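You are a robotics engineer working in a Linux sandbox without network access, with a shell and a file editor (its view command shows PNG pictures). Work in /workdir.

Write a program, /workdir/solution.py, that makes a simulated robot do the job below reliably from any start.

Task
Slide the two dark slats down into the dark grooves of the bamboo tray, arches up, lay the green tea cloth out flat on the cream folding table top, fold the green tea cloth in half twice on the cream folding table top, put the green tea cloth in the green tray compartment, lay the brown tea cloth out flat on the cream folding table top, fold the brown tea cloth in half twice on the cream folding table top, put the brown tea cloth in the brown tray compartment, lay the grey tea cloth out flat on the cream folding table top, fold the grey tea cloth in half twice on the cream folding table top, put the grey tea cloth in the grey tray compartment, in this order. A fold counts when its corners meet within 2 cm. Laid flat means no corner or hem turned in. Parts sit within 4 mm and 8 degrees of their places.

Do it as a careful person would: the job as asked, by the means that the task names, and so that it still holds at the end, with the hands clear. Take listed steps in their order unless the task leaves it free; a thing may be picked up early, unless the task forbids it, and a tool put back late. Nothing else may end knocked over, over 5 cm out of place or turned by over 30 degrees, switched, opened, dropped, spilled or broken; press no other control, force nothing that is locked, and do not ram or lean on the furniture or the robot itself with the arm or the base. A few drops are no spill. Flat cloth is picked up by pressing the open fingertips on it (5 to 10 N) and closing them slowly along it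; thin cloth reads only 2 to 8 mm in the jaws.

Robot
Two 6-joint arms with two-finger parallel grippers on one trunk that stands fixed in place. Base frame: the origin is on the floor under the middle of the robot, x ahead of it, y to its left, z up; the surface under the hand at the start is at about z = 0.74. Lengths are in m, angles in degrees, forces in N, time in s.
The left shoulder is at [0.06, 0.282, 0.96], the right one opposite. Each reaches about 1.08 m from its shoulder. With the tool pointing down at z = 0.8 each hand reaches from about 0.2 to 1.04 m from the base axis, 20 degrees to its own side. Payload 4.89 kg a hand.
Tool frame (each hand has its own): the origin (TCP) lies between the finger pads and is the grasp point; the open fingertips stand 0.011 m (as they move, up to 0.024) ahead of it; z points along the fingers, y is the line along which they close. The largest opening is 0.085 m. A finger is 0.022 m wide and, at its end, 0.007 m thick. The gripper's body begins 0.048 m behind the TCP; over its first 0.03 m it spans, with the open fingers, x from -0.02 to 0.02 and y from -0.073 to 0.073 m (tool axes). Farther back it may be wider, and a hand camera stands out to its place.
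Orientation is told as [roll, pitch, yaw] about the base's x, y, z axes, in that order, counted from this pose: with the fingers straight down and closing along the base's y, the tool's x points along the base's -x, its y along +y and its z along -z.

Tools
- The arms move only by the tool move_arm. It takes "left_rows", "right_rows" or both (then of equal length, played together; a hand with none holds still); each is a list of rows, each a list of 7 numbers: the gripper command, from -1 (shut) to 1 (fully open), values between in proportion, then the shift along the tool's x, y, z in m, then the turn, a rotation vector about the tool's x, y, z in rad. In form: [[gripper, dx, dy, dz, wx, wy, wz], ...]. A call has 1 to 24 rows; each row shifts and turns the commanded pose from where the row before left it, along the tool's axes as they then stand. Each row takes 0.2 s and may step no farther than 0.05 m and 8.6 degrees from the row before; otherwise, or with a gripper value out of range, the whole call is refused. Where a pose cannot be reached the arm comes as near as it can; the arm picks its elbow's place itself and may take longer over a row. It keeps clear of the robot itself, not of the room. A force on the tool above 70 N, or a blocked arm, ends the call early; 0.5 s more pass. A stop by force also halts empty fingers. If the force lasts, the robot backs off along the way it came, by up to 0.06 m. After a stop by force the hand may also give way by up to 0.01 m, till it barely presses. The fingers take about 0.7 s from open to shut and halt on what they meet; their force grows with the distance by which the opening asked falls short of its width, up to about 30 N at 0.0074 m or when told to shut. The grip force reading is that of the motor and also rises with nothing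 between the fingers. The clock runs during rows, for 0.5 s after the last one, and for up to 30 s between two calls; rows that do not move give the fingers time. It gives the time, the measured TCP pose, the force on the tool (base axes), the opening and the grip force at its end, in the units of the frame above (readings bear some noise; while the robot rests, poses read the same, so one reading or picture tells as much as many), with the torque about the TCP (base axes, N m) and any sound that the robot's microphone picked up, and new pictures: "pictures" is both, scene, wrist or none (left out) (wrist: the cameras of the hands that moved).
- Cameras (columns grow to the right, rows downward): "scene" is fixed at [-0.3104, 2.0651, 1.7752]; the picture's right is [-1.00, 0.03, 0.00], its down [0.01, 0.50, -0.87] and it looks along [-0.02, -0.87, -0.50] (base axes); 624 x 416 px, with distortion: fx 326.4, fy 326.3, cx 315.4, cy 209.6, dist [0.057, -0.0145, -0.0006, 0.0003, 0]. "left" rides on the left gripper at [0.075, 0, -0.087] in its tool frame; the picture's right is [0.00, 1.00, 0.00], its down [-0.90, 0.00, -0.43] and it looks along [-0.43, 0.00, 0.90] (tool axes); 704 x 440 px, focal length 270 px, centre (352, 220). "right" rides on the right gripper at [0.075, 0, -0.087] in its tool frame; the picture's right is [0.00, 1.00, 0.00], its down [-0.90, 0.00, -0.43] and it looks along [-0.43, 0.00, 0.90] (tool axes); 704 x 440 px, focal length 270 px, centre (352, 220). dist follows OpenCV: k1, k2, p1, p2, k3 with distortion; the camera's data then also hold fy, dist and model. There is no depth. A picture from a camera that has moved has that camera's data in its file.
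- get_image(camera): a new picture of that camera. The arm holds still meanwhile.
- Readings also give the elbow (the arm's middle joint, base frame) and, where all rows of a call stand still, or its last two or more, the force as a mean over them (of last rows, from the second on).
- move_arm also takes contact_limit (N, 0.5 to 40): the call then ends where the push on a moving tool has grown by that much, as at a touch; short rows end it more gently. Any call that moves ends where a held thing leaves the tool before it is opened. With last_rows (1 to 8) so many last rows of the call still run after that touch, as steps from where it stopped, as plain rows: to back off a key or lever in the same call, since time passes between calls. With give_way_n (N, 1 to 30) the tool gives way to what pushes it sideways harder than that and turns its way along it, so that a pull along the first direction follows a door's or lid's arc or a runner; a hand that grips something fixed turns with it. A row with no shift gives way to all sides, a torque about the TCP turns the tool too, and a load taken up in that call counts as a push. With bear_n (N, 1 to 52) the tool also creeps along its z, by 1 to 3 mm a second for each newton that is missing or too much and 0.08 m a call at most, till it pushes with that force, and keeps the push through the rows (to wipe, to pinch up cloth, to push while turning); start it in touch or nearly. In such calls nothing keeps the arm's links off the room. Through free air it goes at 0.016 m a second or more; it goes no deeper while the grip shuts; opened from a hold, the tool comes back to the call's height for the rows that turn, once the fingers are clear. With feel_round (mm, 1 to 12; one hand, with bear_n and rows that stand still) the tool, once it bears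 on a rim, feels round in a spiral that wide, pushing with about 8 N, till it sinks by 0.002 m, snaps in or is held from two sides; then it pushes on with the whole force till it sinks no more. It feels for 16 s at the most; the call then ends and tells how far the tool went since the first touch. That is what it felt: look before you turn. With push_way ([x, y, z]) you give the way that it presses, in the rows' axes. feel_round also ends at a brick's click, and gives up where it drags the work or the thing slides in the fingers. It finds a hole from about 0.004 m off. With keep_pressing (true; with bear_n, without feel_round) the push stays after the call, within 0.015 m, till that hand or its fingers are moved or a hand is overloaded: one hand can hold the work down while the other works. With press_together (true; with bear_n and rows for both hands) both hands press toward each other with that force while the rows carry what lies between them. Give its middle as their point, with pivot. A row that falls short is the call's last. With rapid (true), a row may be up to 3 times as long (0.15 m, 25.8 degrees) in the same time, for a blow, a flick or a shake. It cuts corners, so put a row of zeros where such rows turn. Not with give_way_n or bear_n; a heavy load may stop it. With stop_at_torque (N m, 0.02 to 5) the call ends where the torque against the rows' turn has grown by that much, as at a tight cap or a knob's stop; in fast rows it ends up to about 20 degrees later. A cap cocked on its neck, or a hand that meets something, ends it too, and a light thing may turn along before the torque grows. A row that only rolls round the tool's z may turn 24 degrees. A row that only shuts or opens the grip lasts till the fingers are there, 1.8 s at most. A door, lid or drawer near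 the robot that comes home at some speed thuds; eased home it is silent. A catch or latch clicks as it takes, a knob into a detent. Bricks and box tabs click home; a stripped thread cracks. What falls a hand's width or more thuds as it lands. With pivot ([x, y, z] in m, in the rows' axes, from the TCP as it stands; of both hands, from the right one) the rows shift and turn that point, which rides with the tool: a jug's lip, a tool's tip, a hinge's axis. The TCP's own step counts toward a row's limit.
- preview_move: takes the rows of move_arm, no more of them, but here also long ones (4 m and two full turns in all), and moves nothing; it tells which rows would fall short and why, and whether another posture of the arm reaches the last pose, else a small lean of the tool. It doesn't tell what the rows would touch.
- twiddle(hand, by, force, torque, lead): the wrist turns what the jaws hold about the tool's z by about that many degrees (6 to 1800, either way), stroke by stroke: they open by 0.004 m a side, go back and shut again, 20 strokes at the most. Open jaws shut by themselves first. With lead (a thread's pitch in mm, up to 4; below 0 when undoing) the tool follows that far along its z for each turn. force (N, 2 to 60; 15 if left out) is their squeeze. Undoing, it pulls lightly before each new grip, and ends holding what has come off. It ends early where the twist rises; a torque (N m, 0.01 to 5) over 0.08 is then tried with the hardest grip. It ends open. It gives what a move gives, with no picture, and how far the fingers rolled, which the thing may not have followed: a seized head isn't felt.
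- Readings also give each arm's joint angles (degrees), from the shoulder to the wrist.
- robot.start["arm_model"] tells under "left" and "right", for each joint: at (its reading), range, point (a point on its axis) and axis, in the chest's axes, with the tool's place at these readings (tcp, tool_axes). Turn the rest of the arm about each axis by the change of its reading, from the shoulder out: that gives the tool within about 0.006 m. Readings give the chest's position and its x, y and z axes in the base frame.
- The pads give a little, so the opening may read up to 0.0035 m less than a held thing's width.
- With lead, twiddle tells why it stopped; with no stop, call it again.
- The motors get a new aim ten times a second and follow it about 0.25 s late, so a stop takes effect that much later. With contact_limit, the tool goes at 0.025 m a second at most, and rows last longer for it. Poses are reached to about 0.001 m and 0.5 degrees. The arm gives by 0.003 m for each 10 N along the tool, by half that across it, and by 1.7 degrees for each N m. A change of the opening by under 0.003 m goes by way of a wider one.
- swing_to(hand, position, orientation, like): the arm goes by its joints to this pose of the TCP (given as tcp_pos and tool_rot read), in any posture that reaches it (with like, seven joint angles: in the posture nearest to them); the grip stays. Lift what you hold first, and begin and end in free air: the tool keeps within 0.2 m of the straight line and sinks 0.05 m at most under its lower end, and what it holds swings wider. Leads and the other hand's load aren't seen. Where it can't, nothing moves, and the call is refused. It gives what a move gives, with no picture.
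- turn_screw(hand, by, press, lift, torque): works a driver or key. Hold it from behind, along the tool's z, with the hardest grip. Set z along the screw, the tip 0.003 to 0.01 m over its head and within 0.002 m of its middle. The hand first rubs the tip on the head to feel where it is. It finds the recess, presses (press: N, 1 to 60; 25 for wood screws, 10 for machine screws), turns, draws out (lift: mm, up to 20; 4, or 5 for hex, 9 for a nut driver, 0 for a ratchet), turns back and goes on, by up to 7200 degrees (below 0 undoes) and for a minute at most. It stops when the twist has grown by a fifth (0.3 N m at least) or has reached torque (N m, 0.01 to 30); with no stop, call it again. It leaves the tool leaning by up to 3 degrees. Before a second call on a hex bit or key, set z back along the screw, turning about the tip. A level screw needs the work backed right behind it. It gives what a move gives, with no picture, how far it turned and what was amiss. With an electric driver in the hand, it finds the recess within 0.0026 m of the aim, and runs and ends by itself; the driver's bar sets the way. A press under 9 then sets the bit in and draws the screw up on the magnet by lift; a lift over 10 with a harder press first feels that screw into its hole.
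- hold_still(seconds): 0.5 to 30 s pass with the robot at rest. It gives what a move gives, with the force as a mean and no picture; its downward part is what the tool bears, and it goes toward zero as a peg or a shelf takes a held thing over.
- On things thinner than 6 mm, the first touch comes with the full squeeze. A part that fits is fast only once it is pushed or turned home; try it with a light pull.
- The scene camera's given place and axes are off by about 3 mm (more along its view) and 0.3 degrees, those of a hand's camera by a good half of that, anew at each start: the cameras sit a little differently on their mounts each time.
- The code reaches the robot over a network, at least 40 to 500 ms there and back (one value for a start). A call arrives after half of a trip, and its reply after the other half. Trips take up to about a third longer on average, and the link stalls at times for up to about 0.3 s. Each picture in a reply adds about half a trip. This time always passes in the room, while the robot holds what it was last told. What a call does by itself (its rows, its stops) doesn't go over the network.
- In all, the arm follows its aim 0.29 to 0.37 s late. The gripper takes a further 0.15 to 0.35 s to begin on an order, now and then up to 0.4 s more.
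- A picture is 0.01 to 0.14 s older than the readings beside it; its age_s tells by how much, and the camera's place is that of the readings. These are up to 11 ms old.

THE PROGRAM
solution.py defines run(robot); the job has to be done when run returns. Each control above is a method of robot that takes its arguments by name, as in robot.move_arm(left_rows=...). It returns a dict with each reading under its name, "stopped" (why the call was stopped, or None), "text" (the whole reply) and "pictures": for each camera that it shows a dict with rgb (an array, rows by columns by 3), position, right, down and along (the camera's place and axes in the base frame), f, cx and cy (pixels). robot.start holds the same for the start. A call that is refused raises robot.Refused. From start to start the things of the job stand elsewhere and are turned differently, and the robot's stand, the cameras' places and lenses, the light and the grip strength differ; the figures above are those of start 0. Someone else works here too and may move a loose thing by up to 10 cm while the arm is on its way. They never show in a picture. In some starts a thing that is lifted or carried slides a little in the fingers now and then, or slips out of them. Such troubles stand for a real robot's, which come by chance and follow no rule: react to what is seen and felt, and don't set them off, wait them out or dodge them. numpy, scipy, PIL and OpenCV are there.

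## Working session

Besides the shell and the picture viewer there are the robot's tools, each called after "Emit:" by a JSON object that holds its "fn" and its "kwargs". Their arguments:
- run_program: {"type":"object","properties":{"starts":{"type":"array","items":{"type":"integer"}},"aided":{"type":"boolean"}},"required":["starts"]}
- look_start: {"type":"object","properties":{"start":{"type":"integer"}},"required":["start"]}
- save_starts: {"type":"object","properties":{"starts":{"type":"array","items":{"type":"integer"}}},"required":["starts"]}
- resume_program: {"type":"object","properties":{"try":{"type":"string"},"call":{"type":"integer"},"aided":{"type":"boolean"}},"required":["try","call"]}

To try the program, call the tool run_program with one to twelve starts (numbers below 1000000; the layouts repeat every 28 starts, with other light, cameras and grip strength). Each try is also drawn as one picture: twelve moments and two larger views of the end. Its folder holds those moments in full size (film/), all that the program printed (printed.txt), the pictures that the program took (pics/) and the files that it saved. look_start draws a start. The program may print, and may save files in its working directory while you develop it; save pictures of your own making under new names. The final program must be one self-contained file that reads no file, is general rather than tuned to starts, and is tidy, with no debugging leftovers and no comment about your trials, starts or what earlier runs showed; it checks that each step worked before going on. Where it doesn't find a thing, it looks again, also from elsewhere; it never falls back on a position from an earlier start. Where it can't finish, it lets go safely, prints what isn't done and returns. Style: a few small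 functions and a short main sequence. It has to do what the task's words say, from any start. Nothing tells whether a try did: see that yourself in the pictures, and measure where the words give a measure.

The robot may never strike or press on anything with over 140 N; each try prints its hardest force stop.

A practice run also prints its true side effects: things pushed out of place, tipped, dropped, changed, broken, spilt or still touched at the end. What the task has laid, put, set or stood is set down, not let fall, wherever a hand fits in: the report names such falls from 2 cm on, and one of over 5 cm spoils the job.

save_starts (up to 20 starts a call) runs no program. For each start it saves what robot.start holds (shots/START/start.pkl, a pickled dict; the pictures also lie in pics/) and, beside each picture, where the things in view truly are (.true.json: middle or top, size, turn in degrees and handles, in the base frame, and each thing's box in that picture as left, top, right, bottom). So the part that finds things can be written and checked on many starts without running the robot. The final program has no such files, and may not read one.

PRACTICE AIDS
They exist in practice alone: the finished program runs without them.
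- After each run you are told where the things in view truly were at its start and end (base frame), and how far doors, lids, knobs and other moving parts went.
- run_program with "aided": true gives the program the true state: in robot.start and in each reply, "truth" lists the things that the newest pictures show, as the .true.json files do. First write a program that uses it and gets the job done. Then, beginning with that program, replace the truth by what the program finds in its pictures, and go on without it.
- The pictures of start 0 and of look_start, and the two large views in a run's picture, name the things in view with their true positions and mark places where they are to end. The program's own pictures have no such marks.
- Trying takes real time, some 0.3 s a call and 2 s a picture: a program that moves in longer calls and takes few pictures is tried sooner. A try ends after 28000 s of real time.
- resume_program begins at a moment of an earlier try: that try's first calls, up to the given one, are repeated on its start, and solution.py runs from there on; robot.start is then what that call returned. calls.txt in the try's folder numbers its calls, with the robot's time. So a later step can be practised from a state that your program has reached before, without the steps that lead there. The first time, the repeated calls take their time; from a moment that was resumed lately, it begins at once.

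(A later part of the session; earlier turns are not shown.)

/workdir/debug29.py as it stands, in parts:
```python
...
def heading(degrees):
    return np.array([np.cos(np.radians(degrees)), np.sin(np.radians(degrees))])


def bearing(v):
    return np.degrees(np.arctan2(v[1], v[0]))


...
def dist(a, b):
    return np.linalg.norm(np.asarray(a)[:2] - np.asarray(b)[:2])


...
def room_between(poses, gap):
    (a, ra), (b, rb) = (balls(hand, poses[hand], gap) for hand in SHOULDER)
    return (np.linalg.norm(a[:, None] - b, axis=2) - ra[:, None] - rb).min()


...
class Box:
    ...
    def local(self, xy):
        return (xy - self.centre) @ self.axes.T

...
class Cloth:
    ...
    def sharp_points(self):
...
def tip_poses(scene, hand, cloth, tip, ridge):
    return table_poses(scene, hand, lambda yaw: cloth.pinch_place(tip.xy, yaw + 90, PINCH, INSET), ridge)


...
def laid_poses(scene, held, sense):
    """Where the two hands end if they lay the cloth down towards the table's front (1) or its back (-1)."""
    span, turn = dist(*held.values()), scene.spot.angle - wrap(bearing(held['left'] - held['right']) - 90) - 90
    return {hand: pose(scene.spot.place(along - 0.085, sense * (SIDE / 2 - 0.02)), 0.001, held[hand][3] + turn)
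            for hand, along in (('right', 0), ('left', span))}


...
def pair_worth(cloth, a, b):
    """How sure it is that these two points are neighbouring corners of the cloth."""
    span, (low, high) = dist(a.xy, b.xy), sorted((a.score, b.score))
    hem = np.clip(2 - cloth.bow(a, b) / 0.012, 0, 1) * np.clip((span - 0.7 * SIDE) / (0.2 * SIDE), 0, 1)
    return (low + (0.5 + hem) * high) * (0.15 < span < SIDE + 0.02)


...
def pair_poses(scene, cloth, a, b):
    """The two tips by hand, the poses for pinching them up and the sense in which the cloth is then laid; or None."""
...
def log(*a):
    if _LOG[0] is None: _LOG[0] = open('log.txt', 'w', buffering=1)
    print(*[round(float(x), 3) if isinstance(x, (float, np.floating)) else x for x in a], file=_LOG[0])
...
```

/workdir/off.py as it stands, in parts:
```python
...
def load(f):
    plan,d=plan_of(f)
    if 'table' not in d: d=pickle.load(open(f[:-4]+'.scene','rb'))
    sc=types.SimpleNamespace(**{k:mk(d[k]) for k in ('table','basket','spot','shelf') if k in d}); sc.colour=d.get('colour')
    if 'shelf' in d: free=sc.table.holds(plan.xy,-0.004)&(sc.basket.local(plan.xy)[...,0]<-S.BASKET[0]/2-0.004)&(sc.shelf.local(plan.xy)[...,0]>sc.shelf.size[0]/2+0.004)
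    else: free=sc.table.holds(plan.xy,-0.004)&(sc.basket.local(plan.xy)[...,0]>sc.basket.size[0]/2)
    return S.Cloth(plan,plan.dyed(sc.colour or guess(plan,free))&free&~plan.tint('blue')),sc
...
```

```bash
cd /workdir; cat > fl.py <<'E'
import sys,glob,re
for d in sorted(glob.glob(f'runs/{sys.argv[1]}_start*')):
    o=''; inf=False; lifts=0
    def fin():
        if lifts>=int(sys.argv[2]): print(d[-3:],o)
    for l in open(d+'/log.txt'):
        w=l.split()
        if not w: continue
        if w[0]=='FLAT': o+=' FLAT'; fin(); o=''; inf=True; lifts=0
        elif w[0] in('OPENOUT','PLACED'): inf=False; o=''
        elif inf: continue
        elif w[0]=='pair': o+=' P'+w[-1][:-2]; lifts+=1
        elif w[0]=='single': o+=' s'; lifts+=1
        elif w[0] in('pull','stroke','STUCK','CONE','CAUGHT'): o+=' '+''.join(w[:2])
        elif len(w)>1 and w[1]=='area': o+=f' {w[0][1:4]}:{float(w[2])*100:.0f}'
    fin()
E
python3 fl.py 029 4; cat kk.py
```

```text
311  018:48 P-1 019:90 pull 020:91 021:92 stroke3 022:86 023:87 P-1 024:30 CONE P-1 025:31 s 026:56 CONE P1 027:60 s 028:55 CONE P-1 029:58 P1 030:82 P-1 031:90 pull 032:95 stroke3 033:90 stroke2 034:89 P-1 035:95 FLAT
311  037:43 CONE P1 038:43 s 039:23 CONE P-1 040:41 s 041:38 CONE P-1 042:42 P-1 043:44 s 044:33 CONE P1 045:34 P1 046:33 s 047:56 P1 048:77
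312  037:44 P-1 038:86 pull 039:91 040:91 stroke3 041:84 P1 042:90 pull 043:93 stroke3 044:84 P-1 045:91 pull 046:94 stroke3 047:88 P-1 048:91 pull 049:93 050:93 stroke3 051:88 052:88 P-1 053:94 pull 054:95 stroke2 055:90 P-1 056:92 pull 057:95 stroke3 058:86 P-1 059:90 pull 060:94 stroke3 061:86 P-1 062:91 pull 063:94 064:93 P-1 065:92 pull 066:95 P-1 067:94 pull 068:96
313  018:61 P-1 019:81 P-1 020:92 pull 021:94 stroke3 022:89 P-1 023:93 pull 024:96 P-1 025:92 pull 026:96 stroke3 027:90 stroke2 028:91 P-1 029:94 pull 030:96 FLAT
313  043:47 CONE P1 044:53 s 045:52 P-1 046:82 pull 047:85 P1 048:86 pull 049:87 P-1 050:85 pull 051:89 P-1 052:94 pull 053:96 FLAT
314  045:50 CONE P1 046:74 P-1 047:85 pull 048:88 049:87 P-1 050:97 pull 051:98 stroke0 052:92 P-1 053:96 FLAT
316  035:50 CONE P1 036:43 s 037:49 P1 038:81 P1 039:86 pull 040:89 P-1 041:85 pull 042:92 stroke0 043:84 P-1 044:96 FLAT
316  046:43 CONE P-1 047:51 s 048:37 CONE P1 049:45 s 050:35 CONE P-1 051:44
317  018:47 P1 019:67 P1 020:90 pull 021:94 P-1 022:84 pull 023:86 P-1 024:92 pull 025:96 stroke0 026:89 P-1 027:90 pull 028:94 P-1 029:91 pull 030:94 stroke2 031:88 P-1 032:91 pull 033:94 stroke3 034:88 P-1 035:93 pull 036:94 FLAT
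317  040:44 CONE P1 041:40 s 042:55 CONE P1 043:66 P-1 044:63 P1 045:84 pull 046:86 P1 047:87 pull 048:89 P-1 049:93 pull 050:94 P-1 051:92 pull 052:94 P-1 053:92 pull 054:94 STUCK P 055:91 pull 056:94
318  041:49 P1 042:68 P-1 043:94 pull 044:95 stroke2 045:91 P-1 046:91 pull 047:94 P-1 048:91 pull 049:94 STUCK P 050:96 FLAT
320  017:54 CONE P-1 018:71 P-1 019:91 pull 020:93 stroke3 021:90 P-1 022:91 pull 023:94 P-1 024:93 pull 025:96 FLAT
320  038:64 CONE P-1 039:78 P-1 040:83 pull 041:86 P-1 042:90 pull 043:95 P-1 044:94 pull 045:96 FLAT
320  052:48 CONE P1 053:40 054:40 s 055:37 CONE P-1 056:68 P1 057:87 pull 058:91 stroke3 059:82 060:82 P-1 061:90 pull 062:93 P-1 063:90 pull 064:94 stroke3 065:87 066:86 P-1 067:90 pull 068:94 FLAT
321  024:63 CONE P-1 025:68 P-1 026:90 pull 027:91 028:91 P1 029:86 pull 030:94 stroke3 031:91 P-1 032:93 pull 033:95 FLAT
321  053:28 CONE P1 054:45 P-1 055:78 P-1 056:92 pull 057:95 P-1 058:94 FLAT
322  046:46 CONE P-1 047:58 P1 048:82 P-1 053:40 s 054:32 CONE P1 055:47 s 056:37 P-1 057:54 s 058:41
import sys,glob,os
from PIL import Image,ImageDraw
cols,w=int(sys.argv[1]),int(sys.argv[2]); fs=[]
for a in sys.argv[3:]:
    d,lo,hi=a.split(':')
    fs+=[f for f in sorted(glob.glob(f'runs/{d}/k*.jpg')) if int(lo)<=int(os.path.basename(f)[1:4])<=int(hi)]
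W=Image.new('RGB',(cols*w,(len(fs)+cols-1)//cols*w))
for i,f in enumerate(fs):
    im=Image.open(f).transpose(Image.FLIP_TOP_BOTTOM).rotate(-45,Image.BICUBIC); s=im.size[0]; im=im.crop((s*.14,s*.14,s*.86,s*.86)).resize((w,w),Image.LANCZOS); ImageDraw.Draw(im).text((2,2),f[5:-4],fill=(255,255,0)); W.paste(im,(i%cols*w,i//cols*w))
W.save('v/a.jpg',quality=88)
```

```bash
cd /workdir; rm -f v/a.jpg; python3 kk.py 8 240 029_start312:45:47 029_start312:53:58 029_start312:62:68 029_start317:20:36 029_start317:49:56 029_start313:23:29
```

```text
(no output)
```

View /workdir/v/a.jpg

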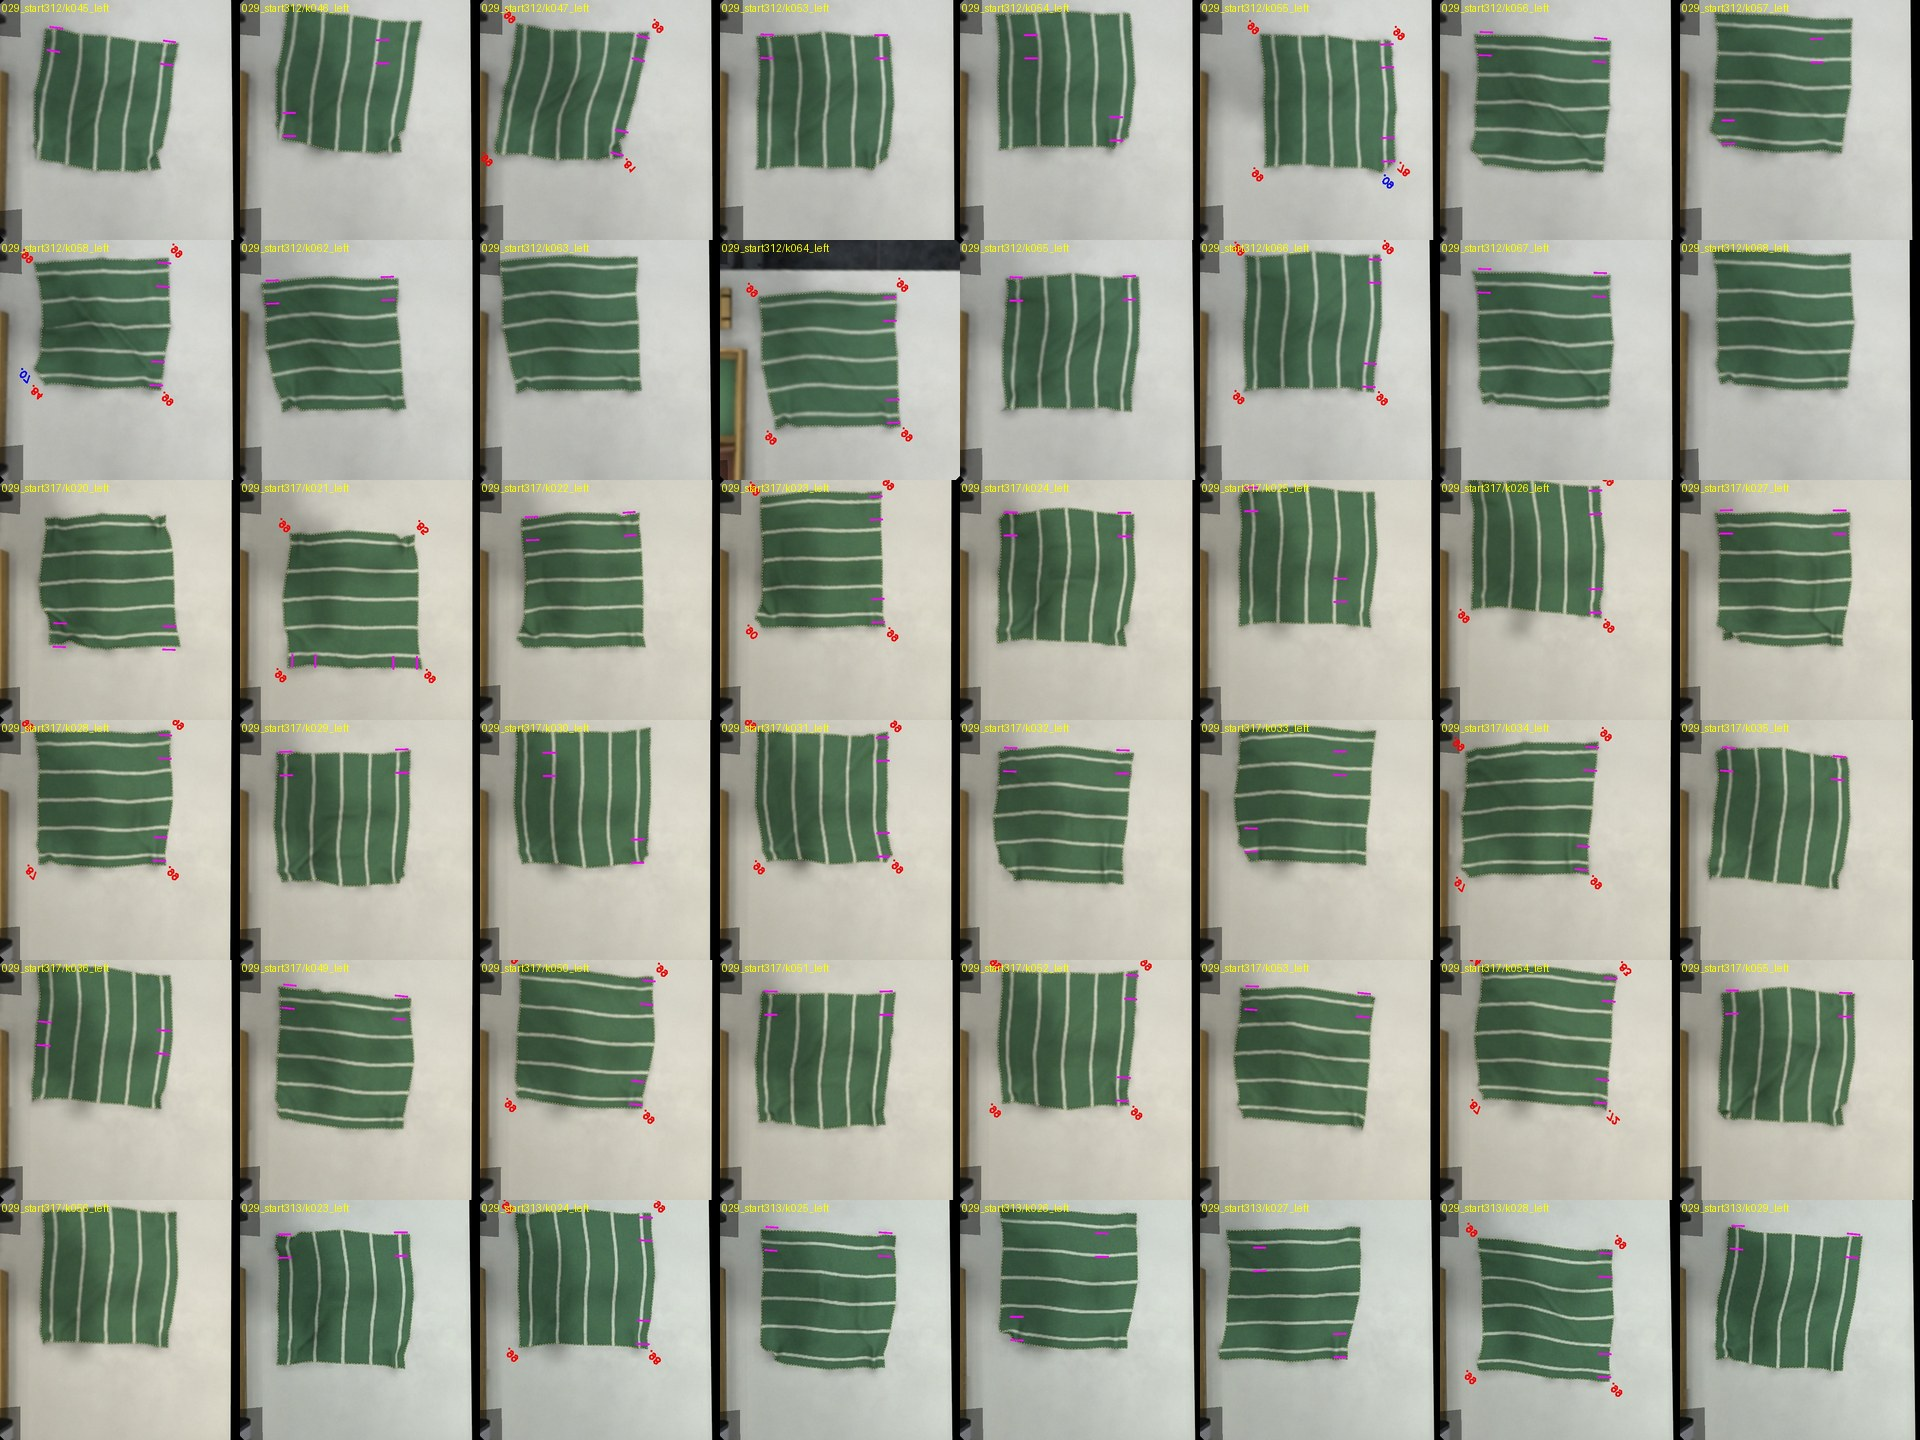

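```bash
cd /workdir; rm -f v/a.jpg; python3 kk.py 8 240 029_start311:36:48 029_start316:45:51 029_start317:40:44 029_start322:46:58 029_start320:52:56
```

```text
(no output)
```

View /workdir/v/a.jpg

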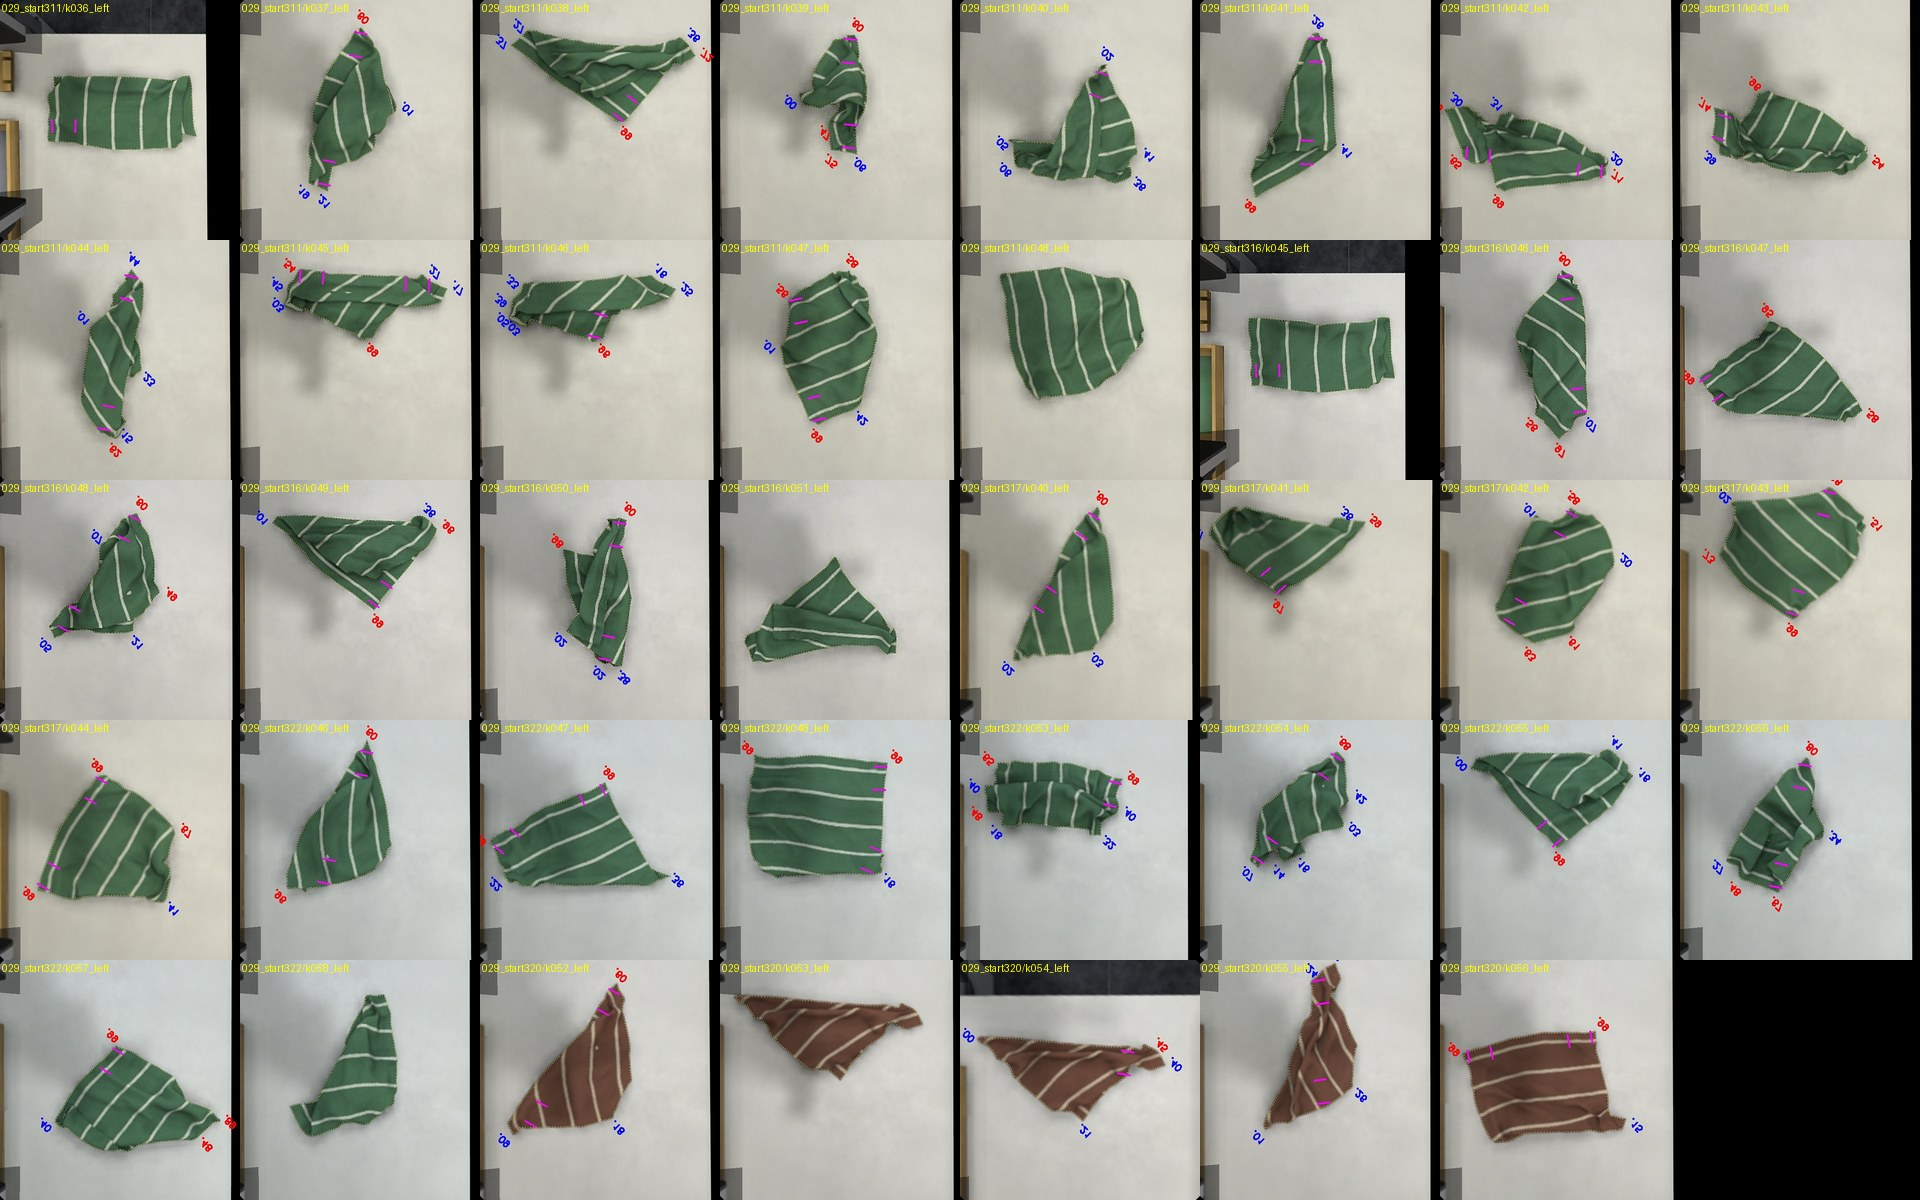

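```bash
cd /workdir; python3 - <<'E'
import off,glob,numpy as np
from itertools import combinations,product
S=off.S
for n in ('311/k038','316/k047','316/k049','317/k041','322/k055','316/k036','313/k044','311/k043'):
    cl,sc=off.load(glob.glob(f'runs/029_start{n}_*.pkl')[0])
    tips=cl.sharp_points()
    print(n,[(sc.spot.local(t.xy).round(2).tolist(),round(float(t.score),2)) for t in tips])
    for t in tips:
        if t.angle<70: t.score=max(t.score,0.36)
    for a,b in combinations(tips,2):
        w=S.pair_worth(cl,a,b)
        if w>0.7:
            T=dict(zip(('right','left'),(a,b) if (b.xy-a.xy)@S.heading(sc.spot.angle+45)>0 else (b,a)))
            across=S.heading(S.bearing(T['left'].xy-T['right'].xy)-90)
            sense=np.sign((cl.plan.xy[cl.mask].mean(0)-T['right'].xy)@across)
            P=[S.tip_poses(sc,h,cl,t,S.bearing(across)) for h,t in T.items()]
            o=[]
            for (c,r),(m,l) in product(*P):
                g={'right':r,'left':l}; e=S.laid_poses(sc,g,sense)
                o.append((round(S.room_between(g,S.PINCH)*1000),round(S.room_between(e,0.)*1000),round(S.dist(r,l)*1000)))
            print('   ',round(float(a.score),2),round(float(b.score),2),'worth',round(float(w),2),'span',round(S.dist(a.xy,b.xy),3),[len(p) for p in P],o,bool(S.pair_poses(sc,cl,a,b)))
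E
```

```text
311/k038 [([-0.13, 0.11], 0.37), ([-0.1, 0.13], 0.27), ([0.17, 0.11], 0.26), ([0.19, 0.08], 0.72), ([0.06, -0.03], 1.0)]
    0.37 1.0 worth 1.87 span 0.24 [2, 2] [(-8, 47, 187), (-8, 47, 187), (-8, 47, 187), (-8, 47, 187)] False
    0.27 1.0 worth 0.77 span 0.232 [2, 2] [(-20, 42, 182), (-20, 42, 182), (-20, 42, 182), (-20, 42, 182)] False
    0.26 1.0 worth 0.76 span 0.183 [3, 3] [(-2, -5, 137), (-3, -3, 136), (-9, -9, 136), (-8, -7, 132), (-8, -8, 132), (-4, -4, 133), (-8, -7, 132), (-8, -8, 132), (-4, -4, 133)] False
    0.72 1.0 worth 1.28 span 0.175 [3, 3] [(-6, -6, 134), (-4, -4, 132), (-7, -7, 132), (-5, -5, 133), (-9, -9, 130), (-8, -8, 130), (-5, -5, 133), (-9, -9, 130), (-8, -8, 130)] False
316/k047 [([-0.15, -0.06], 1.0), ([-0.03, 0.04], 0.95), ([0.13, -0.12], 0.58)]
    1.0 0.95 worth 1.45 span 0.16 [3, 3] [(-8, -8, 119), (-8, -8, 119), (-18, -18, 130), (-27, -27, 112), (-27, -27, 112), (-14, -14, 125), (-27, -27, 112), (-27, -27, 112), (-14, -14, 125)] False
    0.95 0.58 worth 1.24 span 0.23 [2, 2] [(-30, 24, 173), (-30, 24, 173), (-30, 24, 173), (-30, 24, 173)] False
316/k049 [([-0.13, 0.11], 0.01), ([0.13, 0.12], 0.14), ([0.16, 0.1], 0.96), ([0.05, -0.05], 1.0)]
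    0.01 1.0 worth 1.51 span 0.24 [2, 2] [(-14, 44, 184), (-14, 44, 184), (-14, 44, 184), (-14, 44, 184)] False
    0.96 1.0 worth 1.66 span 0.181 [3, 3] [(5, 5, 132), (5, 5, 132), (-6, -6, 132), (-10, -10, 130), (-10, -10, 130), (-5, -5, 130), (-10, -10, 130), (-10, -10, 130), (-5, -5, 130)] False
317/k041 [([-0.17, 0.09], 0.27), ([0.05, 0.12], 0.06), ([0.1, 0.11], 0.59), ([-0.05, -0.02], 0.97)]
    0.27 0.97 worth 0.75 span 0.165 [2, 2] [(-71, -12, 120), (-71, -12, 120), (-71, -12, 120), (-71, -12, 120)] False
    0.59 0.97 worth 1.57 span 0.197 [3, 3] [(-14, -14, 141), (-5, -5, 148), (2, 2, 149), (0, 0, 134), (2, 2, 142), (4, 4, 143), (0, 0, 134), (2, 2, 142), (4, 4, 143)] False
322/k055 [([-0.13, 0.1], 0.0), ([0.11, 0.13], 0.02), ([0.15, 0.08], 0.16), ([0.02, -0.04], 1.0)]
    0.0 1.0 worth 1.19 span 0.211 [2, 2] [(-51, 16, 157), (-51, 16, 157), (-51, 16, 157), (-51, 16, 157)] False
    0.16 1.0 worth 0.87 span 0.182 [3, 3] [(-8, -8, 143), (-12, -12, 137), (-4, -4, 136), (1, 1, 139), (-9, -9, 131), (-7, -7, 131), (1, 1, 139), (-9, -9, 131), (-7, -7, 131)] False
316/k036 [([-0.11, 0.11], 0.09), ([0.18, 0.12], 0.02), ([0.07, -0.02], 0.23), ([-0.0, -0.0], 0.01)]
313/k044 [([-0.13, 0.09], 0.1), ([-0.11, 0.14], 0.42), ([0.19, 0.1], 1.0), ([0.05, -0.02], 0.64)]
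    0.36 0.64 worth 0.81 span 0.208 [2, 2] [(-31, 17, 157), (-31, 17, 157), (-31, 17, 157), (-31, 17, 157)] False
    0.42 0.64 worth 0.73 span 0.223 [2, 2] [(-16, 17, 169), (-16, 17, 169), (-16, 17, 169), (-16, 17, 169)] False
    1.0 0.64 worth 1.38 span 0.184 [3, 3] [(-12, -17, 138), (-7, -10, 139), (-1, -3, 138), (1, -2, 134), (-4, -5, 135), (-4, -3, 135), (1, -2, 134), (-4, -5, 135), (-4, -3, 135)] False
311/k043 [([-0.13, -0.01], 0.74), ([-0.05, 0.02], 0.96), ([0.14, -0.1], 0.54), ([-0.12, -0.09], 0.27)]
    0.96 0.54 worth 1.03 span 0.223 [2, 2] [(-18, 18, 170), (-18, 18, 170), (-18, 18, 170), (-18, 18, 170)] False
```

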